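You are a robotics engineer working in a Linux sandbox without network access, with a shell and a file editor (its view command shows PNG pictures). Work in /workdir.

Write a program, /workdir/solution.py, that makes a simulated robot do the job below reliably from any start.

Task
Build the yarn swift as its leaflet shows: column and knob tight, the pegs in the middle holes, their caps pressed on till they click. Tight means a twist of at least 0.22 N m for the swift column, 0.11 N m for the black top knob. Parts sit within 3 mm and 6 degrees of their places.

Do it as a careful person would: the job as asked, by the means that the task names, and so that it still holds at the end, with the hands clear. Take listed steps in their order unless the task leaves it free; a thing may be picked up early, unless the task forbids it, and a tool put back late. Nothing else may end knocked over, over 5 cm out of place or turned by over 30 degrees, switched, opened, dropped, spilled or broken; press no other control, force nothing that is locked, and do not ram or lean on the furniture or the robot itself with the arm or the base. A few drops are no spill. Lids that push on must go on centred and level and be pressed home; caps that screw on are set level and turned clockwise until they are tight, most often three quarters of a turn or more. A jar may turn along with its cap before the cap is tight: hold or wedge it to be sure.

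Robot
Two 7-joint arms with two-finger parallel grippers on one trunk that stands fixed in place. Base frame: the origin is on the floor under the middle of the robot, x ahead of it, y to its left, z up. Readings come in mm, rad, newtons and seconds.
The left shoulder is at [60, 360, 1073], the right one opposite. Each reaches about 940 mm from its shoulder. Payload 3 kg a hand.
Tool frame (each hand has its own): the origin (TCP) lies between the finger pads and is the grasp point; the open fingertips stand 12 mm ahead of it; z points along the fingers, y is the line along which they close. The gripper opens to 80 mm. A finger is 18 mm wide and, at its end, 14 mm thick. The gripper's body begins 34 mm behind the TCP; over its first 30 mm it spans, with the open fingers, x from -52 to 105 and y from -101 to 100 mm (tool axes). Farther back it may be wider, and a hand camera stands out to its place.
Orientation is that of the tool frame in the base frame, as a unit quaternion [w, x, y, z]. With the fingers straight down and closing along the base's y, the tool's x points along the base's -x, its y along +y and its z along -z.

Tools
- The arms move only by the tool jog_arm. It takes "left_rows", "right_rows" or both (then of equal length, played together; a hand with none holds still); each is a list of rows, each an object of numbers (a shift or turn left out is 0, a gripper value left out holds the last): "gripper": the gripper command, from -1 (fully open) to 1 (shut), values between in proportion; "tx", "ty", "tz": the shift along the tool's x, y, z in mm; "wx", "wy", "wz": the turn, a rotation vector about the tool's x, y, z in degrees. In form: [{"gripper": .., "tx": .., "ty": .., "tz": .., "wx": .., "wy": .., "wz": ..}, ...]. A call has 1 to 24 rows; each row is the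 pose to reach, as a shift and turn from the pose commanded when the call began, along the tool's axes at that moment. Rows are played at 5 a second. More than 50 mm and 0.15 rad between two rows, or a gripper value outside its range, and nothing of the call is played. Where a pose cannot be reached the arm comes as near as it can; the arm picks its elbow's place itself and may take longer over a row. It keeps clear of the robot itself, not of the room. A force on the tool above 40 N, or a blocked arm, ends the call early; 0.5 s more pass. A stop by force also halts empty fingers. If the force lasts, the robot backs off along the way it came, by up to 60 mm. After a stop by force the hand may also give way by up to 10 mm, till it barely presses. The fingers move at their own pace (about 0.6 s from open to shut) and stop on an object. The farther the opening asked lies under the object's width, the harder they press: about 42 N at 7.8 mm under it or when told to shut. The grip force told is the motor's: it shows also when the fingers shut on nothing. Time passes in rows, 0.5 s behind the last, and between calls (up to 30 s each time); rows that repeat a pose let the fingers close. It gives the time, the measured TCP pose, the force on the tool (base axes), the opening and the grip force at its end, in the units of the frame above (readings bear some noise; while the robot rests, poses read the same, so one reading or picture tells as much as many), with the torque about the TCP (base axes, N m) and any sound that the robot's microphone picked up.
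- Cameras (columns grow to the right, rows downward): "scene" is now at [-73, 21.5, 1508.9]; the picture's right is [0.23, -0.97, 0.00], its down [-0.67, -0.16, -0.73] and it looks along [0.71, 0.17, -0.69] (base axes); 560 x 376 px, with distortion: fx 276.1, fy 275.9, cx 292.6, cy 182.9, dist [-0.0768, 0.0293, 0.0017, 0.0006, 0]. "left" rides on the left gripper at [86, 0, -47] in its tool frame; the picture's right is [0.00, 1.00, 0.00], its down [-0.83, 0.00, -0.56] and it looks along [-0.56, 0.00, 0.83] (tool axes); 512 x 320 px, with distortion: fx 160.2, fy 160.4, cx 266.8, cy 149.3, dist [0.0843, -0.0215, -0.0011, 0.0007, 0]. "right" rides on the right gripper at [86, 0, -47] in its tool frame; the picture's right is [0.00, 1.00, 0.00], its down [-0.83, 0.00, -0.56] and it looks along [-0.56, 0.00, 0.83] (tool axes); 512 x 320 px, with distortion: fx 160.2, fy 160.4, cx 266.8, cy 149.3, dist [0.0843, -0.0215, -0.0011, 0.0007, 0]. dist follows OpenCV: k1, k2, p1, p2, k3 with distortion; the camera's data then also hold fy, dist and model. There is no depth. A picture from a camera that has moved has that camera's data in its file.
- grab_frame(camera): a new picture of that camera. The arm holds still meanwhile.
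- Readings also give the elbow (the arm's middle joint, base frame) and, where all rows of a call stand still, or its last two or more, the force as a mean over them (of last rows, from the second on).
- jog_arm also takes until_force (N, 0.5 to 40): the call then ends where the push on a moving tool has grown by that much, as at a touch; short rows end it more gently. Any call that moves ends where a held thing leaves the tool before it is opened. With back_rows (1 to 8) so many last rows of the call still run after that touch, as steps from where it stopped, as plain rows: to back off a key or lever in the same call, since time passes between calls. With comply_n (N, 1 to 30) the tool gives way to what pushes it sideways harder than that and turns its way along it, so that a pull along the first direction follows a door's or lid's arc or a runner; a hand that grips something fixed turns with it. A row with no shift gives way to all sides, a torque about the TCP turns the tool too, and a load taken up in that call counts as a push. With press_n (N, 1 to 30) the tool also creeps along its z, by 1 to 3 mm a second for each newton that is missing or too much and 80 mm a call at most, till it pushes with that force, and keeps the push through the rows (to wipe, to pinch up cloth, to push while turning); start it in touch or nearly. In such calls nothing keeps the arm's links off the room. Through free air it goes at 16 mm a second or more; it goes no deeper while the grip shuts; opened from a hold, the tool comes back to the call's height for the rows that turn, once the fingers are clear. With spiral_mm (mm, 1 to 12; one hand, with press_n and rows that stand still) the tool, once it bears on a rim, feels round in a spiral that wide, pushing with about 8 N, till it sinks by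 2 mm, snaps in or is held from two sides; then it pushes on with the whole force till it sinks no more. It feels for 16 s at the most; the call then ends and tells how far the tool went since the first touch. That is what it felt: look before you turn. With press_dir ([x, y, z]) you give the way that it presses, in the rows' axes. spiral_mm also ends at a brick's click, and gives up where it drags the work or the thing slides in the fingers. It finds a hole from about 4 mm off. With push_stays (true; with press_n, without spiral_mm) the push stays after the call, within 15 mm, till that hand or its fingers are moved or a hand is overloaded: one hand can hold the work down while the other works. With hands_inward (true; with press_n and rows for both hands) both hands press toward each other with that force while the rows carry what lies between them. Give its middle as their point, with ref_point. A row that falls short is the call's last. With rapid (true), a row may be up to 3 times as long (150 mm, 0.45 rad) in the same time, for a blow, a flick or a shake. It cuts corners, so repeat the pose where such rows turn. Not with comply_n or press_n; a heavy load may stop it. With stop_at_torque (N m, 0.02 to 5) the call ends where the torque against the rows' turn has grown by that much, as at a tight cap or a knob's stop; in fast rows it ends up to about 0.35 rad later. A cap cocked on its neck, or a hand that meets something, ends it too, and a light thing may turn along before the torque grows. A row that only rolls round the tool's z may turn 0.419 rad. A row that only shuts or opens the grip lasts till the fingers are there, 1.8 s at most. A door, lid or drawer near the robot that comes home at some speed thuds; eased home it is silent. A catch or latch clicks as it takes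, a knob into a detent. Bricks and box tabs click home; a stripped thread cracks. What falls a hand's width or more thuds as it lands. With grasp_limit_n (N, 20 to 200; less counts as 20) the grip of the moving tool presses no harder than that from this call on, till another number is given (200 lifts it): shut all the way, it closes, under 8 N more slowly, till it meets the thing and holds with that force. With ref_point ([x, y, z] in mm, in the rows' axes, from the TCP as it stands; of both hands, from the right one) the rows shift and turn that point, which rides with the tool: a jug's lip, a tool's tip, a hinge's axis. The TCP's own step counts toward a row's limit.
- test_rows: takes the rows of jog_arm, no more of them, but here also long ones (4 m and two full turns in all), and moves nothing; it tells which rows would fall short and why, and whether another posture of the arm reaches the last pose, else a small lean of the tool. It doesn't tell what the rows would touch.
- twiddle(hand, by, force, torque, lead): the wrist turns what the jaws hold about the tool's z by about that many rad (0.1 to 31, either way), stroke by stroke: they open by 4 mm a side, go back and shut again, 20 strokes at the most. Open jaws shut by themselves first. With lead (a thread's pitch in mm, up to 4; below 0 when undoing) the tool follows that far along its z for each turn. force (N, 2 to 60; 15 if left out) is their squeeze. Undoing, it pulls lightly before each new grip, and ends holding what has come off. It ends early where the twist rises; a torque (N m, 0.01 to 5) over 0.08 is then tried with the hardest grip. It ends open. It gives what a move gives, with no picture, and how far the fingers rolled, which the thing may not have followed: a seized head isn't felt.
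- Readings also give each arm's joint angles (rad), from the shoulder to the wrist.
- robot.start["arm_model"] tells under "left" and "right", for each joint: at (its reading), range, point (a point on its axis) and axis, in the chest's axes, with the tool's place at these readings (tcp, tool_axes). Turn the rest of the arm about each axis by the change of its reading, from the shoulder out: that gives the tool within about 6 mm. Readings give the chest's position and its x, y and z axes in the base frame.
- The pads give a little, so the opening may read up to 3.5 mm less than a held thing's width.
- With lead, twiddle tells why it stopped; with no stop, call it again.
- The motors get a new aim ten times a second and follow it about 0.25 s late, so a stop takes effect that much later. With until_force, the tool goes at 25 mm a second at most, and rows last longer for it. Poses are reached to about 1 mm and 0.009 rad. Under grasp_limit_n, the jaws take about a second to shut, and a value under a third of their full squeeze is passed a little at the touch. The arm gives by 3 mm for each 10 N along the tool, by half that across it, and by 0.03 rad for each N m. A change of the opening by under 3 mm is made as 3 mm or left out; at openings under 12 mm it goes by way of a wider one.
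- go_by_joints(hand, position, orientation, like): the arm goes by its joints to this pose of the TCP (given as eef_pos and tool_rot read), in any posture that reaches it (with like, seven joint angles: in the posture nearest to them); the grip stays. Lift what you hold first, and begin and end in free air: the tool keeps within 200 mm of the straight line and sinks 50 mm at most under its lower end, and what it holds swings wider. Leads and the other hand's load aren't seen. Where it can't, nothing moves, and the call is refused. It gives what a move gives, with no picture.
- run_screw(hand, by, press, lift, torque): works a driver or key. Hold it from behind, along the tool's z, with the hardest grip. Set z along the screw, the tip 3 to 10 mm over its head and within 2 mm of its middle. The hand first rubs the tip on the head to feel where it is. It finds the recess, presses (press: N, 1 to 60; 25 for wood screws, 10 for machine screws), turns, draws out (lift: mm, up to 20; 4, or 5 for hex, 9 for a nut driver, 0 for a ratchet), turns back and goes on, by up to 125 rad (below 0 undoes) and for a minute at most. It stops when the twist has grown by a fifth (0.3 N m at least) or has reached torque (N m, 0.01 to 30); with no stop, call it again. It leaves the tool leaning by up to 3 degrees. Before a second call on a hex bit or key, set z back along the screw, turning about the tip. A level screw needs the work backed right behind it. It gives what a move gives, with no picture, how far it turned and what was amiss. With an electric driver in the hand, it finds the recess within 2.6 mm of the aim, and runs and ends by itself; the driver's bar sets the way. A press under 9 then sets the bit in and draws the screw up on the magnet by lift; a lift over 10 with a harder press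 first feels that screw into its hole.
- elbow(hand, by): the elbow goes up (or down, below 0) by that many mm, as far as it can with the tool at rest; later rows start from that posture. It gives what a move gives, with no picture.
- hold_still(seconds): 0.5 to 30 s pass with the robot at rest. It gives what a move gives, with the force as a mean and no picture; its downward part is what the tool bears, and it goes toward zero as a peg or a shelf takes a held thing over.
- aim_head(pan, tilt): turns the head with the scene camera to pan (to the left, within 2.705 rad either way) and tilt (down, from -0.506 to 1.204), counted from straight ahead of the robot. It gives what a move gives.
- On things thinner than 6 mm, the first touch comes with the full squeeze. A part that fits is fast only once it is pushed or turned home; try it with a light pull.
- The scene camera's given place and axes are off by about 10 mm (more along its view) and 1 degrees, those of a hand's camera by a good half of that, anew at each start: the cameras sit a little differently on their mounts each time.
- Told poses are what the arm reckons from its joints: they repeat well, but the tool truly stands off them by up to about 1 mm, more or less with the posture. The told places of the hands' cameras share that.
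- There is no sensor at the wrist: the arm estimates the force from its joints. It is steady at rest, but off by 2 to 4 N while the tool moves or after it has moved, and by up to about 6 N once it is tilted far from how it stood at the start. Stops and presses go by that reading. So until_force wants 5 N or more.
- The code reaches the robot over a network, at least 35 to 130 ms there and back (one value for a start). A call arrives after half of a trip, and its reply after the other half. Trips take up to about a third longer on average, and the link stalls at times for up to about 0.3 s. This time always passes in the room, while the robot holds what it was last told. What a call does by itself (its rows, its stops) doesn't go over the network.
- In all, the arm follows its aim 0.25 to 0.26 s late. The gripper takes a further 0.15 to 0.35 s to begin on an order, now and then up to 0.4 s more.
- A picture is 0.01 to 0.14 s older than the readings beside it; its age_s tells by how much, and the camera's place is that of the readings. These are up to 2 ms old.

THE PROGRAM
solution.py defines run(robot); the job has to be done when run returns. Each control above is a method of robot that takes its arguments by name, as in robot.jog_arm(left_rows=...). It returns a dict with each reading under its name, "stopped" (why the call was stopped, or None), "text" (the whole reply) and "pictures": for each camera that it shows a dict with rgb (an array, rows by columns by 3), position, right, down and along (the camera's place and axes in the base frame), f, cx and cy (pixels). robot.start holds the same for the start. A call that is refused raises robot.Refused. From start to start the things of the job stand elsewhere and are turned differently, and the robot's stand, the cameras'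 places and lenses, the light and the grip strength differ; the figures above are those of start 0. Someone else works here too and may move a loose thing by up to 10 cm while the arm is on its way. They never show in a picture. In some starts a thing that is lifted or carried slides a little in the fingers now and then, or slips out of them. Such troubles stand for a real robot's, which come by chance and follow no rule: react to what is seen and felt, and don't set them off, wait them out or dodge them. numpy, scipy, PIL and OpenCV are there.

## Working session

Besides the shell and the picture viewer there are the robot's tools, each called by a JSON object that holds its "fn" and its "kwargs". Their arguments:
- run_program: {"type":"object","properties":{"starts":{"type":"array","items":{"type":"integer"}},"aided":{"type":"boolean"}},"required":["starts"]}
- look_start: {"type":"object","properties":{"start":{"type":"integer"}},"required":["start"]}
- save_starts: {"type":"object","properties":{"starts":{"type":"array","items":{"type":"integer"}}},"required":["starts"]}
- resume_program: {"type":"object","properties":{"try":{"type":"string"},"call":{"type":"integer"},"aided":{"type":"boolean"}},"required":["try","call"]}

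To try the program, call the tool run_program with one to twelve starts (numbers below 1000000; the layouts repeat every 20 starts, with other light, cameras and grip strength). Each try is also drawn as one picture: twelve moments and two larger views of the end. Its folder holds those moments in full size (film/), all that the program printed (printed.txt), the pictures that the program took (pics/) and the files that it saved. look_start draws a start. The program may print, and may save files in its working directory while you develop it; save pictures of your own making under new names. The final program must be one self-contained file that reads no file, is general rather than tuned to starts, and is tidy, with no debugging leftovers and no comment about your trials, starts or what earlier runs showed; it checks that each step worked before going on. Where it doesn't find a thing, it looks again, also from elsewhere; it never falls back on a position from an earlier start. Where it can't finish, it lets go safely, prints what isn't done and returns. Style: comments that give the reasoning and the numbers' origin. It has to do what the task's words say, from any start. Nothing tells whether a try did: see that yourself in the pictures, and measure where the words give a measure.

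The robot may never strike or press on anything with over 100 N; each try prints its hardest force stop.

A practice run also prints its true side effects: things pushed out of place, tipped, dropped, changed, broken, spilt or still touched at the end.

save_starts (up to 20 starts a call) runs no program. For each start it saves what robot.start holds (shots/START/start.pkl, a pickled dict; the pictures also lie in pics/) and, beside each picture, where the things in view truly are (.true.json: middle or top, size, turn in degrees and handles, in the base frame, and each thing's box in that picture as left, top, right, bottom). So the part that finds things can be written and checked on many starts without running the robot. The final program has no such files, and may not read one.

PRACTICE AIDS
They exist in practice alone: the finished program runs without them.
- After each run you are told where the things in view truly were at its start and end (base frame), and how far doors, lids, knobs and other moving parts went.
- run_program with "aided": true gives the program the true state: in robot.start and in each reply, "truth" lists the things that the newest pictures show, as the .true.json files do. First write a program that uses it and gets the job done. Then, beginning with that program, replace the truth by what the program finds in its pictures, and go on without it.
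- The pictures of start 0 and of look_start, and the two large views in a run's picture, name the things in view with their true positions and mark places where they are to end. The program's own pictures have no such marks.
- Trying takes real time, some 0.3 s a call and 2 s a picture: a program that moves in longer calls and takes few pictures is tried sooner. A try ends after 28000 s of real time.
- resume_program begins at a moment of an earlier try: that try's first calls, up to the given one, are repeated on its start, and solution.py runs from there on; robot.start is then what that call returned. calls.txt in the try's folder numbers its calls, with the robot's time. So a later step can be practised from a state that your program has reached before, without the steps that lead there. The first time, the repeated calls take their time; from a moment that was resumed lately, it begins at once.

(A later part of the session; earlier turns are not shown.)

```bash
cd /workdir && cat src/i_plan.py
```

```text
# ---------------------------------------------------------------------------- planning

# The leaflet's steps, with each part's seats in the studded foot's frame.  The heights follow
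# from the parts: feet 22, column 40, ring 6, arms 20; the knob stops on the spindle's shoulder.
QUARTERS = [k * math.pi / 2 for k in range(4)]
SEATS = {STUDDED_FOOT: [flat(0, 0, 0, 0)], CROSS_FOOT: [flat(0, 0, math.pi / 2, 0)],
         COLUMN: [flat(0, 0, 0, 22)], RING: [flat(0, 0, 0, 62)], PALE_ARM: [flat(0, 0, 0, 68)],
         DARK_ARM: [flat(0, 0, math.pi / 2, 68)], WASHER: [flat(0, 0, 0, 88)],
         KNOB: [flat(0, 0, 0, 93)],
         PEG: [flat(*PEG_CIRCLE * heading(a)[:2], a, 76) for a in QUARTERS],
         CAP: [flat(*PEG_CIRCLE * heading(a)[:2], a, 148) for a in QUARTERS]}
ORDER = list(SEATS)
YAWS = np.arange(24) * 15 * DEG
TURNS = np.array([flat(0, 0, yaw, 0) for yaw in YAWS])
DRAG_LEANS = ((0, 0), (-20, 0), (20, 0), (35, 0), (0, 12), (0, -12))    # tilt and roll in degrees
SPOTS = box_points(range(30, 360, 20), range(30, 650, 20), [0])


@functools.cache
def grips(kind):
    """Upright tool poses that hold a part fit for mounting, in the part's frame."""
    return TURNS[::12 if kind.is_bar else 1] @ tool_pose((0, 0, kind.grip_height), 0)


def leaning_grip(kind, tilt, stretch):
    """A grip on a round part by a hand that leans, to reach farther or to clear something.  The
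    part stays 4.5 inside the pads' edges; with `stretch` it is as far out as that allows."""
    c, s = math.cos(tilt), abs(math.sin(tilt))
    height = max(kind.grip_height, 12 * c + 9 * s + 0.5)
    top = max(high[2] for low, high, _ in kind.shape.solids if high[0] - low[0] > kind.grip_width - 1)
    # These count outward from the fingertip's lowest corner.
    middle, least = 9 * c - 12 * s, 4.5 * (1 - s)
    most = min(18 * c - 4.5, (top - 4 - (height - 12 * c - 9 * s)) * c / (s + 1e-6))
    out = max(least, most if stretch else min(middle, most))
    return tool_pose(((out - middle) * (1 if tilt > 0 else -1), 0, height), 0, tilt)


@functools.cache
def moving_grips(kind):
    """Ways to take a part just to move it: (how, tool poses in its frame, their costs)."""
    if not kind.is_bar:
        tilts = (0, -8, -13, -18, -23, -30, -37, 10, 18, 25, 31, 37, 43, 47, 51)
        styles = [(leaning_grip(kind, tilt * DEG, stretch), abs(tilt) + 25 * stretch)
                  for tilt in tilts for stretch in (False, True)]
        turns = np.array([flat(0, 0, yaw, 0) for yaw in np.arange(0, 360, 3) * DEG])
        return [("carry", *zip(*[(turns @ grip, cost) for grip, cost in styles]))]
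    # Where the hand has no room at a bar's middle, it takes it farther out or leaning, with the
    # fingertips 10 under its top.  The bar would swing in such a grip, so it is dragged.
    end, drags = kind.size[0] / 2 - 6, []
    for x, (tilt, roll) in itertools.product(np.linspace(-end, end, 21), DRAG_LEANS):
        tips = tool_pose((x, 0, kind.size[2] - 10 + 9 * abs(math.sin(tilt * DEG))), 0, tilt * DEG)
        drags.append((tips @ pose(rotation=rot((roll * DEG, 0, 0))) @ pose((0, 0, -12)),
                      40 + abs(x) / 3 + abs(tilt) + 5 * abs(roll)))
    return [("carry", [TURNS[::12] @ tool_pose((0, 0, 13), 0)], [0]),
            ("drag", *zip(*[(TURNS[::12] @ grip, cost) for grip, cost in drags]))]


@functools.cache
def ground(kind, margin, height=0.0):
    """Points of a part's underside, widened by a margin."""
    points = footprint(kind, 10.0)
    return points * (1 + 2 * margin / np.array([*kind.size[:2], 1])) + height * UP


def on_bench(bench, poses, points):
    spread = (inv(bench.frame) @ poses)[:, :2] @ np.insert(points, 3, 1, axis=1).T
    return (spread.min((1, 2)) > 0) & (spread[:, 1].max(1) < TABLE_WIDTH)


def opening_for(kind, bench):
    return kind.grip_width + 8 + 3 * bench.margin


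def cramped(good, span):
    """For each pose of a round of turns, how near the blocked ones are."""
    return sum(~np.roll(good, k, -1) / abs(k) for k in range(-span, span + 1) if k)


@dataclass
class Move:
    hand: Hand
    thing: Thing
    target: Thing        # the same part where it is to go
    opening: float
    start: np.ndarray    # the tool's pose at either end
    end: np.ndarray
    how: str             # "mount", "carry" or "drag"

    def way(self):
        """Poses of the part wherever the move has it down on the bench."""
        start, end = self.thing.pose, self.target.pose
        turn = wrap(yaw_of(end) - yaw_of(start))
        return np.array([pose(start[:3, 3] + f * (end - start)[:3, 3], rot(UP * f * turn) @ start[:3, :3])
                         for f in np.linspace(0, 1, 18 if self.how == "drag" else 2)])


class Plan:
    """Decides what to do next.  The bench is crowded and partly beyond an upright hand's reach,
    so it looks ahead to each part's turn; a part that couldn't be mounted from where it lies
    is first moved to where it can."""

    def __init__(self, bench, hands, fixed, loose, seats):
        self.bench, self.hands, self.fixed, self.loose, self.seats = bench, hands, fixed, loose, seats
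        self.known = {}    # mounting moves, by what stands on the bench

    def after(self, move):
        plan = copy.copy(self)
        plan.loose = [thing for thing in self.loose if thing is not move.thing]
        if move.how == "mount":
            plan.fixed = self.fixed + [move.target]
            plan.seats = [seat for seat in self.seats if seat is not move.target]
        else:
            plan.loose.append(move.target)
        return plan

    def things_at(self, kind):
        """What else stands there at a kind's turn; of pegs and caps, any may be the last."""
        step, many = ORDER.index(kind), len(SEATS[kind]) > 1
        return (self.fixed + [seat for seat in self.seats if ORDER.index(seat.kind) < step + many]
                + [thing for thing in self.loose if ORDER.index(thing.kind) > step - many])

    def best(self, room, hand, poses, opening, cost=0.0):
        """The clear pose among a round of turns that is farthest from blocked ones, or None."""
        good = room.clear(hand, poses, opening)
        if not good.any():
            return None
        cost = cost + cramped(good, 2) + 0.2 * np.abs(hand.posture(poses).roll)
        return poses[np.argmin(np.where(good, cost, np.inf))]

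    def placings(self, seat, room):
        """For each hand that can work at a seat, the tool's pose there."""
        kind = seat.kind
        if kind.is_bar:
            wings = ground(kind, 6, 1)
            if room.riding(seat.pose[None], wings[np.abs(wings[:, 0]) > 34], 1)[0] < 0:
                return {}
        poses = raised(seat.pose, 14 if kind in (CROSS_FOOT, DARK_ARM) else 3) @ grips(kind)
        # The camera judges sideways offsets best, and along the arms the fingers can feel.
        askew = 4 * np.abs(TURNS[:, 1, 0]) if kind in (PEG, CAP) else 0.0
        ends = {hand: self.best(room, hand, poses, opening_for(kind, self.bench), askew)
                for hand in self.hands}
        return {hand: end for hand, end in ends.items() if end is not None}

    def in_the_way(self, kind, poses, margin):
        """Where a part would lie on the ground of feet that are laid before its turn."""
        feet = [seat for seat in self.seats if seat.kind in ORDER[:min(2, ORDER.index(kind))]]
        return Room(self.bench, feet).riding(poses, ground(kind, margin, 1), 1) < 0

    def mounts(self, kind, things):
        """Moves that mount as many parts of a kind as possible, each on a seat of its own."""
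        room, opening = Room(self.bench, self.things_at(kind)), opening_for(kind, self.bench)
        seats = [(seat, self.placings(seat, room)) for seat in self.seats if seat.kind is kind]
        covered = self.in_the_way(kind, np.array([thing.pose for thing in things]), 5)
        options = []
        for thing, is_covered in zip(things, covered):
            starts = {hand: self.best(room, hand, thing.pose @ grips(kind), opening)
                      for hand in self.hands if not is_covered}
            options.append([[Move(hand, thing, seat, opening, starts[hand], end, "mount")
                             for hand, end in ends.items() if starts.get(hand) is not None]
                            for seat, ends in seats])
        return max(([row[k][0] for row, k in zip(options, order) if row[k]]
                    for order in itertools.permutations(range(len(seats)), len(things))), key=len)

    def ready(self):
        """The mounting moves that will be possible as things lie now."""
        moves = []
        for kind in ORDER:
            things = [thing for thing in self.loose if thing.kind is kind]
            key = frozenset([*self.things_at(kind), *things, len(things)])
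            if things and key not in self.known:
                self.known[key] = self.mounts(kind, things)
            moves += self.known[key] if things else []
        return moves

    def waiting(self):
        ready = {move.thing for move in self.ready()}
        return sorted((thing for thing in self.loose if thing not in ready),
                      key=lambda thing: ORDER.index(thing.kind))

    def holds(self, thing, others):
        """The best ways for each hand to move a thing from among others, as (hand, tool pose,
        opening, how, cost), and the room that they fit in.  The margin is given up if need be."""
        for bench in (self.bench, self.bench.tight):
            room, found = Room(bench, [other for other in others if other is not thing]), []
            opening = opening_for(thing.kind, bench)
            for hand, (how, styles, costs) in itertools.product(self.hands, moving_grips(thing.kind)):
                poses = (thing.pose @ np.array(styles)).reshape(-1, 4, 4)
                good = room.clear(hand, poses, opening, 2 * bench.margin).reshape(len(styles), -1)
                cost = np.array(costs)[:, None] + 5 * cramped(good, 5 * (not thing.kind.is_bar))
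                cost = np.where(good, cost, np.inf).ravel()
                found += [(hand, poses[k].copy(), opening, how, cost[k])
                          for k in np.argsort(cost)[:4 if how == "drag" else 1] if cost[k] < np.inf]
            if found:
                break
        return found, room

    def spot_costs(self, thing, poses, room):
        """How bad each place is for a thing: far, cramped, in the way or useless at its turn."""
        kind = thing.kind
        cost = np.linalg.norm(poses[:, :3, 3] - thing.place, axis=1) / 4
        for margin, penalty in ((5, np.inf), (14, 60), (24, 30)):
            points, live = ground(kind, margin, 1), np.isfinite(cost)
            cost[live] += np.where((room.riding(poses[live], points, 1) < 0)
                                   | ~on_bench(self.bench, poses[live], points), penalty, 0)
        live = np.isfinite(cost)
        later = Room(self.bench, [other for other in self.things_at(kind) if other is not thing])
        taken = [move.target for move in self.ready() if move.thing is not thing]
        seats = [seat for seat in self.seats if seat.kind is kind and seat not in taken]
        tools = (poses[live, None] @ grips(kind)).reshape(-1, 4, 4)
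        ways = sum((later.clear(hand, tools, opening_for(kind, self.bench) + 4, 15.0)
                    for hand in {hand for seat in seats for hand in self.placings(seat, later)}),
                   np.zeros(len(tools))).reshape(-1, len(grips(kind))).mean(1)
        cost[live] += (np.where(ways > 0, 150 * np.maximum(0.3 - ways, 0), 500)
                       + 700 * self.in_the_way(kind, poses[live], 12))
        return cost

    def relays(self, thing, spacing):
        """Moves of a thing to free places that lie that far apart, the most promising first."""
        kind = thing.kind
        holds, room = self.holds(thing, self.fixed + self.loose)
        if not holds:
            return
        places = apply(self.bench.frame, SPOTS).repeat(len(YAWS), 0)
        turns = np.tile(wrap(YAWS), len(SPOTS))

        def on_the_way(chosen, share):
            poses = np.tile(np.eye(4), (len(places[chosen]), 1, 1))
            poses[:, :3, :3] = Rotation.from_rotvec(np.outer(share * turns[chosen], UP)).as_matrix()
            poses = poses @ pose(rotation=thing.pose[:3, :3])
            poses[:, :3, 3] = thing.place + share * (places[chosen] - thing.place)
            return poses

        poses = on_the_way(slice(None), 1.0)
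        alike = poses.reshape(len(SPOTS), -1, 4, 4)[:, :12 if kind.is_bar else 1]
        cost = self.spot_costs(thing, alike.reshape(-1, 4, 4), room).reshape(len(SPOTS), -1)
        cost = np.tile(cost, len(YAWS) // cost.shape[1]).ravel()
        costs = []
        for hand, start, opening, how, extra in holds:
            grip, dragged = inv(thing.pose) @ start, how == "drag"
            good = np.isfinite(cost) & (np.abs(turns) < (1.6 if dragged else 4))
            good[good] = room.clear(hand, poses[good] @ grip, opening, 10.0)
            for share in np.arange(0.06, 1, 0.06) if dragged else ():
                way = on_the_way(good, share)
                good[good] = (room.clear(hand, way @ grip, opening, 0.0)
                              & (room.riding(way, ground(kind, 0, 1), 0) > 0))
            costs.append(np.where(good, cost + extra + (10 + 30 * dragged) * np.abs(turns), np.inf))
        costs = np.array(costs)
        while np.isfinite(costs.min()):
            k, place = np.unravel_index(costs.argmin(), costs.shape)
            hand, start, opening, how, _ = holds[k]
            yield Move(hand, thing, Thing(kind, poses[place].copy()), opening, start,
                       poses[place] @ inv(thing.pose) @ start, how)
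            costs[:, np.linalg.norm(places - places[place], axis=1) < spacing] = np.inf

    def allows(self, move, thing):
        """Whether a move can be made with that thing standing by."""
        room, way = Room(self.bench.tight, [thing]), move.way()
        return (room.clear(move.hand, way @ inv(way[0]) @ move.start, move.opening + 4, 0.0).all()
                and room.riding(way, ground(move.thing.kind, 4, 1), 0).min() > 0)

    def improves(self, move, by=1):
        return len(self.after(move).waiting()) <= len(self.waiting()) - by

    def remedy(self, thing):
        """Moves of a thing, one or else two, after which fewer parts wait."""
        for move in itertools.islice(self.relays(thing, 50), 3):
            if self.improves(move):
                return [move]
        for move in itertools.islice(self.relays(thing, 80), 3):
            plan = self.after(move)
            for second in itertools.islice(plan.relays(move.target, 50), 1):
                if len(plan.after(second).waiting()) < len(self.waiting()):
                    return [move, second]
        return []

    def without(self, things):
        plan = copy.copy(self)
        plan.loose = [thing for thing in self.loose if thing not in things]
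        return plan

    def ways_for(self, thing):
        """The moves that make a thing ready: none if it is, None if there are none."""
        return [] if thing not in self.waiting() else self.remedy(thing) or None

    def make_room(self, thing):
        """A move of one of the parts that keep a thing waiting.  They are found by taking all
        others off in thought and putting back each one that still leaves a way."""
        blockers = sorted((t for t in self.loose if t is not thing and t.kind is not PEG),
                          key=lambda other: -apart(other.pose, thing.pose))
        moves = self.without(blockers).ways_for(thing)
        if moves is None:
            return None
        for other in list(blockers):
            plan = self.without([t for t in blockers if t is not other])
            still = all(self.allows(move, other) for move in moves) and plan.serves(moves, thing)
            again = moves if still else plan.ways_for(thing)
            if again is not None:
                moves = again
                blockers.remove(other)
        for other in reversed(blockers):
            rest = [t for t in blockers if t is not other]
            for move in itertools.islice(self.relays(other, 45), 25):
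                if (all(self.allows(later, move.target) for later in moves)
                        and self.after(move).without(rest).serves(moves, thing)
                        and self.improves(move, 0)):
                    return move
        return None

    def serves(self, moves, thing):
        """Whether a thing is ready after these moves of it."""
        plan = functools.reduce(Plan.after, moves, self)
        return (moves[-1].target if moves else thing) not in plan.waiting()

    def next_move(self):
        waiting = self.waiting()
        due = min(ORDER.index(thing.kind) for thing in self.loose)
        mount = next((move for move in self.ready() if move.thing.kind is ORDER[due]), None)
        hops = []
        for thing in waiting:
            moves = self.remedy(thing) if thing.kind is not PEG else []
            if len(moves) == 1:
                return moves[0]
            hops.append(moves)
        # The others may go on waiting, as the bench empties, unless this step builds over them.
        for thing, moves in zip(waiting, hops):
            if mount is None or not self.holds(thing, self.fixed + [mount.target])[0]:
                move = moves[0] if moves else self.make_room(thing)
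                if move:
                    return move
        return mount

    def rehearse(self, most):
        """The moves to the end, if it takes no more than that many besides mounting."""
        plan, moves = self, []
        while plan.loose:
            move = plan.next_move()
            if move is None or sum(m.how != "mount" for m in moves + [move]) > most:
                return None
            moves.append(move)
            plan = plan.after(move)
        return moves


def seats_at(site):
    return [Thing(kind, site @ seat, False) for kind in ORDER for seat in SEATS[kind]]


def choose_site(bench, hands, fixed, loose):
    """Where to build: the place from which the job can be rehearsed in the fewest moves."""
    foot = next(thing for thing in loose if thing.kind is STUDDED_FOOT)
    sites = np.array([foot.pose] + [bench.frame @ flat(x, y, yaw * DEG, 0) for x in range(105, 250, 15)
                                    for y in range(200, 540, 20) for yaw in range(0, 180, 15)])
    pegs = [thing for thing in loose if thing.kind is PEG]
    room = Room(bench, fixed + pegs)
    feet = [apply(SEATS[kind][0], ground(kind, 8, 1)) for kind in (STUDDED_FOOT, CROSS_FOOT)]
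    arms = np.vstack([apply(SEATS[kind][0], ground(kind, 10)) for kind in (PALE_ARM, DARK_ARM)])
    sites = sites[on_bench(bench, sites, np.vstack(feet))
                  & (room.riding(sites, np.vstack([*feet, arms]), 1) > 0)]

    def reach(hand, places):
        return hand.posture(np.array([tool_pose(m[:3, 3], 0) for m in places])).slack

    # Each peg needs a hand that reaches both it and a hole.
    can = sum((reach(hand, [raised(peg.pose, 57) for peg in pegs]) > 4)[:, None, None]
              & np.array([reach(hand, sites @ raised(seat, 57)) > 8 for seat in SEATS[PEG]])
              for hand in hands)
    matched = np.any([can[range(4), order].all(0) for order in itertools.permutations(range(4))], 0)
    sites = sites[matched & (reach(hands[0], sites) > 30)]
    # A first, rough count of the parts that would be built over.
    cost = np.linalg.norm(sites[:, :3, 3] - foot.place, axis=1) / 1000
    for thing in loose:
        step = ORDER.index(thing.kind)
        if thing.kind not in (STUDDED_FOOT, PEG):
            over = np.vstack([*feet[:step], *[arms * (1, 1, 0) + UP] * (step > 5)])
            cost += (Room(bench, [thing]).riding(sites, over, 1) < 0) * (1 + thing.kind.is_bar)
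    plans = []
    for site in sites[np.argsort(cost)]:
        if len(plans) < 30 and all(apart(site, other) > 35 or abs(yaw_of(inv(other) @ site)) > 0.4
                                   for other, _ in plans):
            plans.append((site, Plan(bench, hands, fixed, loose, seats_at(site))))
    best, most = None, 12
    for count, (site, plan) in enumerate(sorted(plans, key=lambda item: len(item[1].waiting()))):
        if best is not None and (len(plan.waiting()) > most or count > 5):
            break
        moves = plan.rehearse(most)
        if moves:
            best, most = site, len(moves) - len(loose) - 1
    return best
```

```bash
cd /workdir && cat src/l_skills.py src/m_build.py
```

```text
# ---------------------------------------------------------------------------- handling parts

HIGH = 135.0       # an empty hand looks round from here, over any part that stands on the bench
HOVER = 14.0       # over a part's first contact; this clears the spindle's thread, 9 long
BLOCKED = 1.3      # the arm gives 0.3 mm per N, so this lag behind the aim means about 4 N
TOUCH = 12.0       # N, well over the 6 N by which the arm's force reading can be off
# Heights over its seat where a part first meets the swift and where the fingers let it go.
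ENTRIES = {CROSS_FOOT: (23, 11), COLUMN: (12, 5), RING: (31, 0.5), PALE_ARM: (25, 0.5),
           DARK_ARM: (20, 11), WASHER: (5, 0.5), KNOB: (9, 6), PEG: (12, -1), CAP: (8, 2)}


class Changed(Trouble):
    """Things don't lie as was planned for, but it is known how they do."""


def upright(thing, height):
    """The pose of a thing as if it stood straight, through its axis at that height."""
    return flat(*apply(thing.pose, (0, 0, height))[:2], yaw_of(thing.pose), thing.place[2])


def holding(hand, part_pose, near):
    """The tool's pose that puts its load at a pose, as near to another as symmetry allows."""
    tool = part_pose @ inv(hand.load.pose)
    turn = yaw_and_lean(near)[0] - yaw_and_lean(tool)[0]
    if hand.load.kind.is_bar:
        turn = round(turn / math.pi) * math.pi
    return part_pose @ flat(0, 0, turn, 0) @ inv(hand.load.pose)


class Handler(Survey):
    """Takes parts, moves them about the bench and sets them into their seats."""

    def __init__(self, robot):
        super().__init__(robot)
        self.swift = None

    def loose(self):
        return [t for t in self.things if t.kind is not RACK and t not in self.swift.parts]

    def shows(self, views, thing):
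        """Whether the pictures bear a thing out, or at least don't speak against it."""
        score, seen = support(views, thing, self.scene())
        return seen < 30 or score > 0.15

    def refit(self, views, thing):
        """Corrects a loose thing's pose, or raises Trouble if it isn't there."""
        groups, play = [[thing]], LYING_FLAT
        if thing.kind is PEG:
            pegs = [t for t in self.loose() if t.kind is PEG]
            groups = [[t for t in self.things if t.kind is RACK] + pegs] + [[peg] for peg in pegs]
            play = [LYING_FLAT] + [PLAY[PEG]] * len(pegs)
        best_fit(views, groups, self.scene(), play, (FROM_NEAR, FROM_AFAR, (16, 12, *FROM_AFAR)))
        if support(views, thing, self.scene())[0] < 0.15:
            raise Trouble(f"the {thing.kind.name} isn't where it was")

    def refit_swift(self, views, **options):
        self.swift.fit(views, self.scene(), **options)
        for part in self.swift.built():
            if not self.shows(views, part):
                raise Trouble(f"the {part.kind.name} doesn't show on the swift")

    def look_round(self, hand):
        """A picture, and a check that the loose parts in it still lie where they did."""
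        views = [self.look(hand)]
        for thing in self.loose():
            known = thing.pose
            adjust(views, [[thing]], self.scene(), LYING_FLAT / 2, reaches=(3, 2))
            there, thing.pose = self.shows(views, thing), known
            if not there:
                raise Trouble(f"the {thing.kind.name} isn't where it was")
        return views

    def grasp(self, move):
        """Takes hold of the part of a move, looking twice on the way down."""
        hand, thing, kind = move.hand, move.thing, move.thing.kind
        planned = move.start
        grip = inv(upright(thing, kind.grip_height)) @ planned
        self.go(hand, raised(planned, TABLE_Z + HIGH - planned[2, 3]), self.unseen_room(),
                move.opening)
        self.refit(self.look_round(hand), thing)
        for hover in (max(25, kind.size[2] - kind.grip_height + 22), 0):
            move.start = upright(thing, kind.grip_height) @ grip
            if apart(move.start, planned) > 3:
                raise Changed(f"the {kind.name} lies a little elsewhere")
            if hover:
                hand.move(raised(move.start, hover), step=25)
                self.refit([self.look(hand)], thing)
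        if not hand.glide(move.start, 5, until_force=TOUCH):
            raise Trouble(f"the fingers met something at the {kind.name}")
        hand.grip()
        if not hand.holds(kind):
            raise Trouble(f"the fingers closed to {hand.opening:.0f} mm on the {kind.name}")

    def take(self, move):
        hand, thing = move.hand, move.thing
        self.grasp(move)
        standing = upright(thing, thing.kind.grip_height)
        in_hand = inv(move.start) @ standing
        in_hand[:3, 3] = apply(inv(hand.pose), standing[:3, 3]) * (1, 0, 1)
        hand.load = Thing(thing.kind, in_hand)
        self.things.remove(thing)
        # Slowly at first: a peg has to come straight out of the rack.
        hand.move(raised(hand.aim, 20), step=7)

    def look_at_load(self, hand):
        """A picture, from which the load's pose in the fingers is corrected."""
        kind = hand.load.kind
        if not hand.holds(kind):
            raise Trouble(f"the {kind.name} slipped out of the fingers")
        view = self.look(hand)
        # It can only slide and swing between the pads, in the tool's x and z.
        pivot = Thing(kind, view.tool, False)
        best_fit([view], [[pivot, *view.load]], self.scene(),
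                 np.array([3, 0.3, 0.15, 0.2 * DEG, 0.5 * DEG, 0.5 * DEG * kind.is_bar]),
                 (FROM_NEAR, FROM_AFAR))
        hand.load.pose = inv(view.tool) @ view.load[0].pose
        return view

    def let_go(self, hand, thing, opening):
        hand.grip(opening)
        hand.load, thing.present = None, True
        self.things.append(thing)

    def withdraw(self, hand, thing):
        """Lifts the open hand off a thing and looks back at it."""
        hand.move(raised(hand.aim, max(35, thing.kind.size[2] - thing.kind.grip_height + 22)),
                  step=15)
        return [self.look(hand)]

    def set_down(self, move):
        hand, target = move.hand, move.target
        self.go(hand, raised(holding(hand, target.pose, move.end), 20), self.room())
        self.look_at_load(hand)
        end = holding(hand, target.pose, move.end)
        hand.glide(raised(end, -0.5), 4, until_force=TOUCH)
        if hand.pose[2, 3] > end[2, 3] + 4:
            raise Trouble(f"the {target.kind.name} met something on its way down")
        self.let_go(hand, target, move.opening)
        return self.withdraw(hand, target)

    def carry(self, move):
        self.take(move)
        self.refit(self.set_down(move), move.target)

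    def drag(self, move):
        hand, thing = move.hand, move.thing
        self.grasp(move)
        way = move.way()
        tools = raised(way @ inv(way[0]) @ move.start, 0.7)
        arrived = hand.play([*tools, tools[-1]])
        now = raised(hand.pose @ inv(move.start) @ way[0], -0.7)
        thing.pose = flat(*now[:2, 3], yaw_of(now))
        hand.grip(move.opening)
        if not arrived:
            raise Trouble(f"the {thing.kind.name} met something as it was dragged")
        hand.move(raised(hand.aim, 70), step=20)
        self.refit([self.look(hand)], thing)

    def line_up(self, hand, seat, near):
        """Brings the load over its seat.  Returns the tool's pose at their first contact.  The
        load hides much of the seat, so that is seen from the side first; the last picture shows
        both, so that the camera's and the arm's own errors cancel."""
        def contact():
            entry = apply(seat.pose, (0, 0, ENTRIES[seat.kind][0]))
            return holding(hand, flat(*entry[:2], yaw_of(seat.pose), entry[2]), near)

        room, load = self.room(), apply(hand.load.pose, ground(seat.kind, 0))
        sides = raised(contact(), HOVER + 20) @ np.array([pose((0, y, 0)) for y in (50, -50, 0)])
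        clear = room.clear(hand, sides, hand.opening, 3.0, 5.0, load) | [False, False, True]
        self.go(hand, sides[clear][0], room)
        views = [self.look_at_load(hand)]
        self.refit_swift(views)
        hand.move(raised(contact(), HOVER + 20), raised(contact(), HOVER), step=15)
        views.append(self.look_at_load(hand))
        self.refit_swift(views)
        return contact()

    def feel_in(self, hand, contact, depths, searches):
        """Lowers the load past its first contact.  Where it bears on a rim, it is led round
        under that light push till it drops in.  Returns whether it got down."""
        hand.move(raised(contact, 2), step=5)
        for depth in depths:
            goal = raised(contact, -depth)
            hand.glide(goal, 1.5)
            for search in searches:
                if hand.lag() > BLOCKED:
                    hand.play([shifted(goal, shift) for shift in search] + [goal] * 2)
            if hand.lag() > BLOCKED:
                return False
        return True

    def insert(self, hand, seat, near):
        """Sets the load into its seat, as far as the fingers take it."""
        first, last = ENTRIES[seat.kind]
        depth = first - last
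        circles = [[radius * heading(k * math.pi / 4) for k in range(10)] for radius in (1, 1.7, 2.5)]
        for attempt in range(4):
            contact = self.line_up(hand, seat, near)
            if seat.kind is PEG:
                # The arm rocks 8 mm under a peg that misses, and circles would only spin it.
                out = unit((seat.place - self.swift.foot.place) * (1, 1, 0))
                depths, searches = [11], [[k * out for k in (1, -1, 2, -2)]]
            else:
                depths, searches = [d for d in (2.5, 5, 7.5) if d < depth + 1], circles
            if self.feel_in(hand, contact, depths, searches):
                hand.glide(raised(contact, -depth), 4, until_force=TOUCH)
                if hand.pose[2, 3] < contact[2, 3] - depth + 2.5:
                    return
            hand.move(raised(contact, HOVER), step=5)
        raise Trouble(f"the {seat.kind.name} didn't go onto its seat")


# ---------------------------------------------------------------------------- building

STROKE = 270 * DEG
# Pitch, turns from where the part rests on its thread, the twist to be felt at the end, and over
# how many steps that is averaged: each move leaves the torque reading off by about 0.1 N m.
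THREADS = {COLUMN: (1.25, 4.0, 0.24, 16), KNOB: (1.0, 6.0, 0.2, 10)}


class Builder(Handler):
    """The leaflet's steps."""

    def __init__(self, robot):
        super().__init__(robot)
        self.move = self.unfinished = None

    def sweep(self, hand, part, height, opening):
        """The longest clockwise turn that the hand can make over a part: its first pose and its
        angle."""
        poses = flat(*part.place[:2], 0, part.place[2]) @ TURNS @ tool_pose((0, 0, height), 0)
        poses = poses[np.argsort(-hand.side * hand.posture(poses).roll)]
        good = self.room(part).clear(hand, poses, opening)
        runs = [list(run) for ok, run in itertools.groupby(range(len(poses)), good.take) if ok]
        run = max(runs, key=len, default=[])
        if len(run) < 3:
            raise Trouble(f"there is no room to turn the {part.kind.name}")
        return poses[run[0]], min((len(run) - 1) * YAWS[1], STROKE)

    def run_down(self, hand, part):
        """Screws a part, which the hand still holds, to a quarter turn short of its seat."""
        kind, home = part.kind, self.swift.offset[part].copy()
        pitch, turns = THREADS[kind][:2]
        opening, left = kind.grip_width + 10, (turns - 0.25) * 2 * math.pi
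        rise = turns * pitch
        while left > 0.1:
            self.swift.offset[part] = home + rise * UP
            self.swift.settle()
            start, angle = self.sweep(hand, part, kind.grip_height, opening)
            if not hand.holds(kind):
                hand.roll_to(start)
                self.refit_swift([self.look(hand)])
                hand.move(shifted(start, (part.place - start[:3, 3]) * (1, 1, 0)))
                hand.grip(limit=20)
            angle = min(angle, left)
            advance = pitch * angle / (2 * math.pi)
            # A push of about 8 N keeps the feet from turning along.
            hand.glide(raised(hand.aim, -2.5), 2.5)
            hand.roll(angle, advance)
            hand.grip(opening)
            left, rise = left - angle, rise - advance
        self.swift.offset[part] = home
        self.swift.settle()

    def tighten(self, hand, part):
        """Turns on in small steps till the twist is there.  The knob's thread is saved by the
        whole swift, which turns along from 0.25 N m.  The bare feet would do so too soon, so the
        column is taken by its rim while the palm presses on its spindle; there the fingers slip
        at 0.27 to 0.37 N m."""
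        kind = part.kind
        wanted, count = THREADS[kind][2:]
        height, opening, twists = 52 if kind is COLUMN else kind.grip_height, 44, [0.0] * count
        for _ in range(6):
            start, angle = self.sweep(hand, part, height, opening)
            self.come_over(hand, start, opening)
            self.refit_swift([self.look(hand)])
            hand.move(shifted(start, (part.place - start[:3, 3]) * (1, 1, 0)), step=5)
            if kind is COLUMN:
                hand.press(29)
            hand.grip(limit=35 if kind is COLUMN else 20)
            while angle > 0 and np.mean(twists[-count:]) < wanted:
                step = (2 if np.mean(twists[-3:]) > 0.1 else 6) * DEG
                hand.roll(step)
                twists.append(hand.twist)
                angle -= step
            hand.grip(opening)
            if np.mean(twists[-count:]) >= wanted:
                return
        raise Trouble(f"the {kind.name} doesn't get tight")

    def come_over(self, hand, goal, opening):
        """Brings the open hand to 24 mm over a pose at the swift's middle."""
        goal = raised(goal, 24)
        if apart(hand.aim, goal) < 4:
            hand.move(raised(hand.aim, goal[2, 3] - hand.aim[2, 3]), step=10)
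            hand.grip(opening)
            hand.roll_to(goal)
        else:
            self.go(hand, goal, self.room(), opening)

    def press_home(self, hand, bar):
        """A lapping bar was let go half way down, and may have caught and tilted.  The wide open
        fingers, one on each half of it, push it level and flush, and shift it to and fro if it
        still catches."""
        poses = bar.pose @ TURNS[6::12] @ tool_pose((0, 0, bar.kind.size[2] + 12), 0)
        flush = self.plan().best(self.room(bar), hand, raised(poses, 1), 80)
        if flush is None:
            raise Trouble(f"there is no room to press the {bar.kind.name} home")
        self.come_over(hand, flush, 80)
        for _ in range(5):
            hand.glide(raised(flush, -4.5), 3, until_force=TOUCH)
            if hand.pose[2, 3] < flush[2, 3] + 0.5:
                return
            caught = raised(flush, hand.pose[2, 3] - 4 - flush[2, 3])
            hand.play([caught @ pose((0, y, 0)) for y in (0, 2, 2, -2, -2, 0, 0)])
        raise Trouble(f"the {bar.kind.name} doesn't go flush")

    def click_on(self, hand):
        """Pushes the held cap down till it is heard to snap, which takes about 14 N."""
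        heard, free = False, hand.force[2]
        for _ in range(18):
            if heard or hand.force[2] - free > 26:
                break
            hand.glide(raised(hand.aim, -2), 2)
            heard = "heard:" in hand.text
        # The arms tip under the push; they have to come back up before the fingers open.
        hand.glide(raised(hand.aim, max(hand.lag() - 0.5, 0)), 2)
        return heard

    def swing_back(self, hand):
        """Turns the arms back over the feet by the peg or cap that the hand holds."""
        askew = self.swift.askew()
        if abs(askew) > 2 * DEG:
            axis = pose(self.swift.part(COLUMN).place)
            count = math.ceil(abs(askew) / (2 * DEG))
            swings = [axis @ flat(0, 0, -askew * k / count, 0) @ inv(axis) for k in range(count + 1)]
            hand.play([pose((swing @ hand.aim)[:3, 3], hand.aim[:3, :3]) for swing in swings])
            arm = self.swift.part(PALE_ARM)
            self.swift.move(arm, swings[-1] @ arm.pose)

    def mount(self, move):
        hand, seat, kind = move.hand, move.target, move.thing.kind
        near = move.end
        if kind in THREADS:
            near = self.sweep(hand, seat, kind.grip_height, kind.grip_width + 10)[0]
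        self.take(move)
        if kind is STUDDED_FOOT:
            self.refit_swift(self.set_down(move))
            return
        self.insert(hand, seat, near)
        if kind is CAP and not self.click_on(hand):
            raise Trouble("a cap didn't click")
        if kind in (PEG, CAP):
            self.swing_back(hand)
        if kind in THREADS:
            hand.load, seat.present = None, True
            self.things.append(seat)
            self.unfinished = hand, seat
            self.run_down(hand, seat)
        else:
            self.let_go(hand, seat, move.opening)
            self.unfinished = hand, seat
        self.finish()

    def finish(self):
        """What is left of a step once its part is on the swift."""
        hand, seat = self.unfinished
        if seat.kind in THREADS:
            self.tighten(hand, seat)
        if seat.kind in (CROSS_FOOT, DARK_ARM):
            self.press_home(hand, seat)
        self.unfinished = None
        self.refit_swift(self.withdraw(hand, seat))

    def plan(self):
        loose = self.loose()
        fixed = [thing for thing in self.things if thing not in loose]
        return Plan(self.bench, self.hands, fixed, loose, self.swift.empty_seats())

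    def prepare(self):
        views, missing = self.survey()
        rack = [thing for thing in self.things if thing.kind is RACK]
        loose = [thing for thing in self.things if thing.kind is not RACK]
        self.swift = Swift(choose_site(self.bench, self.hands, rack, loose))

    def step(self):
        if self.unfinished:
            return self.finish()
        self.move = move = self.plan().next_move()
        if move is None:
            raise Trouble("no hand can get at the next part")
        try:
            {"mount": self.mount, "carry": self.carry, "drag": self.drag}[move.how](move)
        except Changed:
            pass

    def free_hand(self):
        """After a trouble: lifts the hand clear, and puts back what it still holds."""
        hand = self.busy
        if hand is None:
            return
        if hand.load and not hand.holds(hand.load.kind):
            hand.load = None
        if not hand.load:
            hand.grip(min(hand.opening + 10, 80))
        hand.aim = hand.pose.copy() if hand.error(hand.aim) > 15 else hand.aim
        hand.move(drawn_in(hand, raised(hand.aim, 45)), step=10)
        if hand.load:
            move = self.move
            self.set_down(Move(hand, move.thing, move.thing, move.opening, move.start, move.start,
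                               "carry"))

    def look_again(self):
        """Looks the bench over, and searches for whatever isn't where it was."""
        views = []
        for hand in sorted(self.hands, key=lambda hand: hand is not self.busy):
            views += [v for place in OVERVIEWS[hand.name] for v in self.look_from(hand, *place)]
        if self.swift.built():
            self.swift.fit(views, self.scene())
        for thing in self.loose():
            near = nearest_views(views, thing)
            known = thing.pose
            adjust(near, [[thing]], self.scene(), LYING_FLAT / 2)
            if thing.kind is PEG:
                thing.pose = known
            elif support(near, thing, self.scene())[0] < 0.25:
                self.things.remove(thing)
        missing = self.find_parts(views)
        if missing or sum(thing.kind is PEG for thing in self.things) < 4:
            raise Stuck(f"not found: {[kind.name for kind in missing]}")


class Stuck(Exception):
    pass
```

```bash
cd /workdir/dev && ls && cat drive.py rec.py t_run.py build.sh vt.py; df -h /workdir; ls ../runs
```

```text
__pycache__
build.sh
cal.pkl
cal0.py
cal6.pkl
col.pkl
cols.pkl
corners.pkl
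corners.py
drive.py
far.py
lay.py
lay0.pkl
lay1.pkl
lay10.pkl
lay11.pkl
lay12.pkl
lay13.pkl
lay14.pkl
lay15.pkl
lay16.pkl
lay17.pkl
lay18.pkl
lay19.pkl
lay2.pkl
lay3.pkl
lay4.pkl
lay5.pkl
lay6.pkl
lay7.pkl
lay8.pkl
lay9.pkl
logv.py
m2.py
m3.py
meas.py
mont.py
nb.py
nb2.py
o.sh
pl.sh
plan_all.py
reach.py
rec.py
sol.py
t.py
t_all.py
t_b2.py
t_bench.py
t_cal.py
t_col.py
t_col2.py
t_col3.py
t_col4.py
t_dbg.py
t_far.py
t_far2.py
t_find.py
t_hold.py
t_loads.py
t_nb.py
t_plan.py
t_prof.py
t_room.py
t_run.py
t_sv.py
t_table.py
t_why.py
truth.py
v0.py
vt.py
x2.py
xlib.py
# dev driver: runs the real Builder with logging, state dumps and truth comparisons
import resource,sys,os,time,pickle,traceback,io
sys.path.insert(0,'/workdir/dev')
from vt import *
import sol
from rec import Rec
from xlib import print
KINDS={k.name:k for k in [*KN.values(),RACK,LEAFLET,BENCH,UNSEEN]}
class P(pickle.Pickler):
    def persistent_id(s,o):
        if isinstance(o,Kind): return o.name
        if isinstance(o,Rec): return 'robot'
def dump(o,f): 
    with open(f,'wb') as h: P(h).dump(o)
def undump(f,r=None):
    class U(pickle.Unpickler):
        def persistent_load(s,i): return r if i=='robot' else KINDS[i]
    return U(open(f,'rb')).load()
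def f1(v): return '['+' '.join('%.1f'%x for x in v)+']'
def truth_of(r,kind,place):
    T=[t for t in r.truth or [] if KN.get(t['name'].split()[0]) is kind]
    if not T: return None
    t=min(T,key=lambda t:math.dist(t['centre'][:2],place[:2]))
    return t
def cmp(r,th):
    t=truth_of(r,th.kind,th.place)
    if t is None: return th.kind.name[:5]+' -'
    c=apply(th.pose,(0,0,th.kind.size[2]/2))
    s='%s d%s'%(th.kind.name[:5],f1([c[0]-t['centre'][0],c[1]-t['centre'][1],th.place[2]-t['foot_top_z'][0]]))
    if th.kind.is_bar: s+=' y%.1f'%(wrap(yaw_of(th.pose)-t['yaw']*DEG,math.pi)/DEG)
    if t['tilt'] or tilt_of(th.pose)>DEG: s+=' t%.0f/%s'%(tilt_of(th.pose)/DEG,t['tilt'])
    return s
def show(B,m):
    f=lambda p:'%d,%d'%tuple((inv(B.frame)@p)[:2,3])
    return '%s %s %s t%d %s>%s'%(m.hand.name[0],m.how,m.thing.kind.name,round(180-tilt_of(m.start)/DEG),f(m.thing.pose),f(m.target.pose))
def wrapm(cls,name,before=None,after=None):
    f=getattr(cls,name)
    def g(s,*a,**k):
        if before: before(s,*a,**k)
        out=f(s,*a,**k)
        if after: after(s,out,*a,**k)
        return out
    setattr(cls,name,g)
VERB=set()
def instrument(r):
    for n in ('mount','carry','drag'): wrapm(Builder,n,before=lambda s,m:print('#%d t=%.0f'%(r.n,r.last['time_s']),show(s.bench,m)))
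    sup=lambda s,v,t:'%.2f/%d'%support(v,t,s.scene())
    wrapm(Builder,'refit',after=lambda s,o,v,t,*a:'fit' in VERB and print('   refit',cmp(r,t),sup(s,v,t)))
    wrapm(Builder,'refit_swift',after=lambda s,o,v,**k:'fit' in VERB and print('   swift',' '.join(cmp(r,t)+' '+sup(s,v,t) for t in s.swift.built()[-3:])))
    def lal(s,v,h):
        t=v.load[0]; 'fit' in VERB and print('   load',cmp(r,t),'in hand',f1(h.load.pose[:3,3]),sup(s,[v],t))
    wrapm(Builder,'look_at_load',after=lal)
    def lu(s,c,h,seat,near):
        b=s.swift.bearer[seat]; v=Thing(h.load.kind,h.pose@h.load.pose)
        a,t=truth_of(r,v.kind,v.place),truth_of(r,(b if b.kind in(PEG,PALE_ARM,DARK_ARM,STUDDED_FOOT) and seat.kind is not DARK_ARM else s.swift.part(COLUMN)).kind,b.place)
        if a and t:
            goal=np.array(t['centre'][:2])
            if seat.kind is PEG:
                d=heading(t['yaw']*DEG)[:2]; goal=goal+115*d*np.sign(d@(seat.place[:2]-goal))
            e=np.r_[np.array(a['centre'][:2])+(c[:2,3]-h.pose[:2,3])-goal,0]
            print('   aim error (tool xy)',f1((e@c[:3,:3])[:2]),'tilts',a['tilt'],t['tilt'],'elbow',f1(h.elbow-h.posture(h.pose).elbow))
    wrapm(Builder,'line_up',after=lu)
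    wrapm(Hand,'glide',after=lambda s,o,g,st,**k:'feel' in VERB and (s.load or s.opening<18 or s.lag()>1) and print('     glide z %.1f lag %.1f F%s op %.1f'%(s.pose[2,3]-745,s.lag(),f1(s.force),s.opening),(s.stopped or '')[:30],[l for l in s.text.split('\n') if 'heard' in l] or ''))
    wrapm(Builder,'feel_in',before=lambda s,*a:setattr(s,'_n',r.n),after=lambda s,o,h,c,d,se:print('   feel_in',o,'searches',r.n-s._n-1-len(d)))
    TW=[]
    wrapm(Hand,'roll',after=lambda s,o,a,adv=0:0<a<.2 and TW.append(s.twist))
    wrapm(Hand,'grip',after=lambda s,o,*a,**k:TW and (print('     twists n=%d gf %.0f'%(len(TW),GF[0]),' '.join('%.2f'%np.mean(TW[k:k+5]) for k in range(0,len(TW),5))),TW.clear()))
    GF=[0]; wrapm(Hand,'grip',after=lambda s,o,*a,**k:not a and GF.__setitem__(0,r.last[s.name+'_grip_force']))
    wrapm(Hand,'press',after=lambda s,o,f:print('     pressed',f1(s.force),'z %.1f'%(s.pose[2,3]-745),s.stopped or ''))
    def snd(s,o,*a,**k):
        L=[l for l in s.text.split('\n') if 'heard' in l or 'left the' in l or 'slid' in l or 'slip' in l]
        if L or (s.stopped and 'as much as' not in s.stopped): print('     !#%d'%r.n,(s.stopped or '')[:90],L,'z %.0f op %.1f'%(s.pose[2,3]-745,s.opening))
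    wrapm(Hand,'send',after=snd)
    wrapm(Hand,'raise_elbow',before=lambda s:setattr(s,'_e',math.dist(s.elbow,s.posture(s.pose).elbow)),after=lambda s,o:s._e>45 and 'elbow' in VERB and print('     elbow %.0f>%.0f err %.1f'%(s._e,math.dist(s.elbow,s.posture(s.pose).elbow),s.error(s.aim))))
def drive(robot,state=None,verb=(),most=45,pics=True):
    r=Rec(robot); VERB.update(verb); instrument(r)
    try:
        if state:
            B,r.n=undump(state,r)
        else:
            B=Builder(r); t0=time.process_time(); B.prepare(); s=inv(B.bench.frame)@B.swift.foot.pose
            print('prepared cpu %.0f'%(time.process_time()-t0),len(B.things),'things; site',f1([*s[:2,3],yaw_of(s)/DEG]))
        troubles=0
        for _ in range(most):
            if not B.swift.empty_seats() and not B.unfinished: break
            dump((B,r.n),'state_%d.pkl'%r.n)
            try: B.step()
            except Trouble as e:
                print('#%d TROUBLE'%r.n,e,'@',[f.name for f in traceback.extract_tb(e.__traceback__) if f.name!='g'][2:]); dump((B,r.n),'trouble_%d.pkl'%r.n); troubles+=1
                if troubles>4: break
                B.free_hand()
                try: B.look_again()
                finally: print('   now',' '.join(cmp(r,t) for t in B.loose() if t.kind is not PEG),'| tilted:',[(t['name'],t['centre'],t['tilt']) for t in r.all.values() if t['tilt']>3])
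        B.park(B.room()); print('END #%d t=%.0f cpu %.0f mem %d'%(r.n,r.last['time_s'],time.process_time(),resource.getrusage(0).ru_maxrss//1024))
    except Exception: 
        print('#%d'%r.n,traceback.format_exc()[-900:]); dump((B,r.n),'state_fail.pkl')
def resume(robot,state,verb=()):
    r=Rec(robot); VERB.update(verb); instrument(r); B,r.n=undump(state,r)
    for h in B.hands:
        aim=h.aim; h.read(robot.start)
        if h.error(aim)>15: h.aim=h.pose.copy()
    return r,B
def tru(r,h,*names):
    h.look()
    for t in r.truth:
        if any(n in t['name'] for n in names): print('    T',t['name'],t['centre'],t['yaw'],t['tilt'],t['foot_top_z'])
# recording wrapper around the robot (dev only)
import pickle,time,builtins,cv2
class Rec:
    def __init__(s,robot):
        s._r=robot; s.start=robot.start; s.last=robot.start; s.Refused=robot.Refused; s.n=0; s.truth=[]; s.all={}; s.f=open('log.pkl','wb')
    def __getattr__(s,n):
        def f(**k):
            d=getattr(s._r,n)(**k); s.n+=1
            if n=='grab_frame':
                pickle.dump((s.n,k['camera'],dict(d),{a:b for a,b in s.last.items() if a!='pictures'}),s.f); s.f.flush(); s.truth=d.get('truth') or []
                for i,t in enumerate(s.truth): s.all[t['name']]=t
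            else: s.last=d
            return d
        return f
from drive import *
import glob,builtins
print=builtins.print
def rundir(s): return sorted(glob.glob(f'/workdir/runs/*{s}*'))[-1]
def state(s,n='fail'): return undump(rundir(s)+f'/state_{n}.pkl')[0]
def entries(s):
    f=open(rundir(s)+'/log.pkl','rb')
    while True:
        try: yield pickle.load(f)
        except EOFError: return
def views(s,B,ns):
    out=[]
    for tag,c,d,last in entries(s):
        if tag in ns:
            h=H(c).read(last); h.mount=B.hands[HANDS.index(c)].mount; v=View(d['pictures'][c],h).balance(B.bench); v.truth=d.get('truth'); v.n=tag; out.append(v)
    return out
def piclist(s): return [(t,c) for t,c,_,_ in entries(s)]
cd /workdir; cat src/*.py > dev/sol.py
# vision test helpers
import sys,time,pickle
sys.path.insert(0,'/workdir/dev')
from sol import *
np.set_printoptions(precision=2,suppress=True,linewidth=170)
KN={'studded':STUDDED_FOOT,'cross':CROSS_FOOT,'white':RING,'brass':WASHER,'pale':PALE_ARM,'dark':DARK_ARM,'skein':PEG,'swift':COLUMN,'black':KNOB,'green':CAP}
class H:
    def __init__(s,name): s.name=name; s.mount=NOMINAL_MOUNT.copy(); s.load=None
    def read(s,d):
        h=s.name; q=d[h+'_tool_rot']; s.pose=pose(d[h+'_eef_pos'],Rotation.from_quat([*q[1:],q[0]]).as_matrix()); s.opening=d[h+'_opening']; return s
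def load(f):
    Hs={h:H(h) for h in HANDS}; V=[]; S=[]
    for tag,c,d,last in pickle.load(open(f,'rb')):
        if tag=='start':
            S=[View(d['pictures']['scene'])]+[View(d['pictures'][h],Hs[h].read(d)) for h in HANDS]; S[0].truth=d.get('truth'); continue
        v=View(d['pictures'][c],None if c=='scene' else Hs[c].read(last)); v.tag=tag; v.truth=d.get('truth'); V.append(v)
    return Hs,S,V
def true_things(*truths):
    out=[]
    for T in truths:
        for t in T or []:
            k=KN.get(t['name'].split()[0])
            if k is None: continue
            p=flat(*t['centre'][:2],t['yaw']*DEG,t['foot_top_z'][0])
            if not any(o.kind is k and apart(o.pose,p)<6 for o in out): out.append(Thing(k,p))
    return out
def rack_of(things):
    P=np.array([t.place for t in things if t.kind is PEG]); d=P[P[:,0].argmax()]-P[P[:,0].argmin()]
    return Thing(RACK,flat(*P.mean(0)[:2],math.atan2(d[1],d[0])))
def draw(v,things,scene=None,k=3,box=None):
    im=cv2.resize(v.rgb.clip(0,255).astype(np.uint8),None,fx=k,fy=k,interpolation=cv2.INTER_CUBIC)
    for t in things:
        o=Outline(v,t,scene or things)
        for p,n in zip(o.uv,o.normal):
            q=((p+.5)*k-.5).round().astype(int); im[q[1],q[0]]=(0,255,255)
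            if k>4: cv2.circle(im,tuple(q.tolist()),1,(0,255,255),-1); r=(q+n*4).round().astype(int); cv2.circle(im,tuple(r.tolist()),0,(255,0,255),-1)
    return im
def save(name,ims,cols):
    h=max(i.shape[0] for i in ims); w=max(i.shape[1] for i in ims); W=np.zeros((h*-(-len(ims)//cols),w*cols,3),np.uint8)
    for k,i in enumerate(ims): W[k//cols*h:k//cols*h+i.shape[0],k%cols*w:k%cols*w+i.shape[1]]=i
    cv2.imwrite('/workdir/view/'+name,W[...,::-1])
FLAT=np.array([5,5,0,0,0,3*DEG])
def mount_err(h): return np.r_[h.mount[:3,3]-NOMINAL_MOUNT[:3,3],rotvec(inv(NOMINAL_MOUNT)@h.mount)/DEG]
Filesystem      Size  Used Avail Use% Mounted on
/dev/vda        252G  4.5G   77G   6% /
002_start1
003_start0
004_start6
005_start6
006_start6
007_start6
008_start6
009_start6
010_start6
011_start6
013_start6
014_start6
015_start6
016_start6
017_start6
018_start6
019_start6
020_start6
021_start6
022_start6
023_start100
023_start104
023_start105
023_start108
023_start111
023_start112
024_start120
024_start121
024_start122
024_start123
024_start124
024_start125
024_start126
024_start127
024_start128
024_start129
025_start130
025_start131
025_start132
025_start133
025_start134
025_start135
025_start136
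025_start137
025_start138
025_start139
026_start141
026_start142
026_start145
026_start147
026_start149
027_start146
028_start146
029_start154
030_start154
031_start154
032_start154
033_start154
034_start154
035_start160
035_start161
035_start163
035_start164
035_start165
035_start166
035_start167
035_start169
035_start170
035_start173
```

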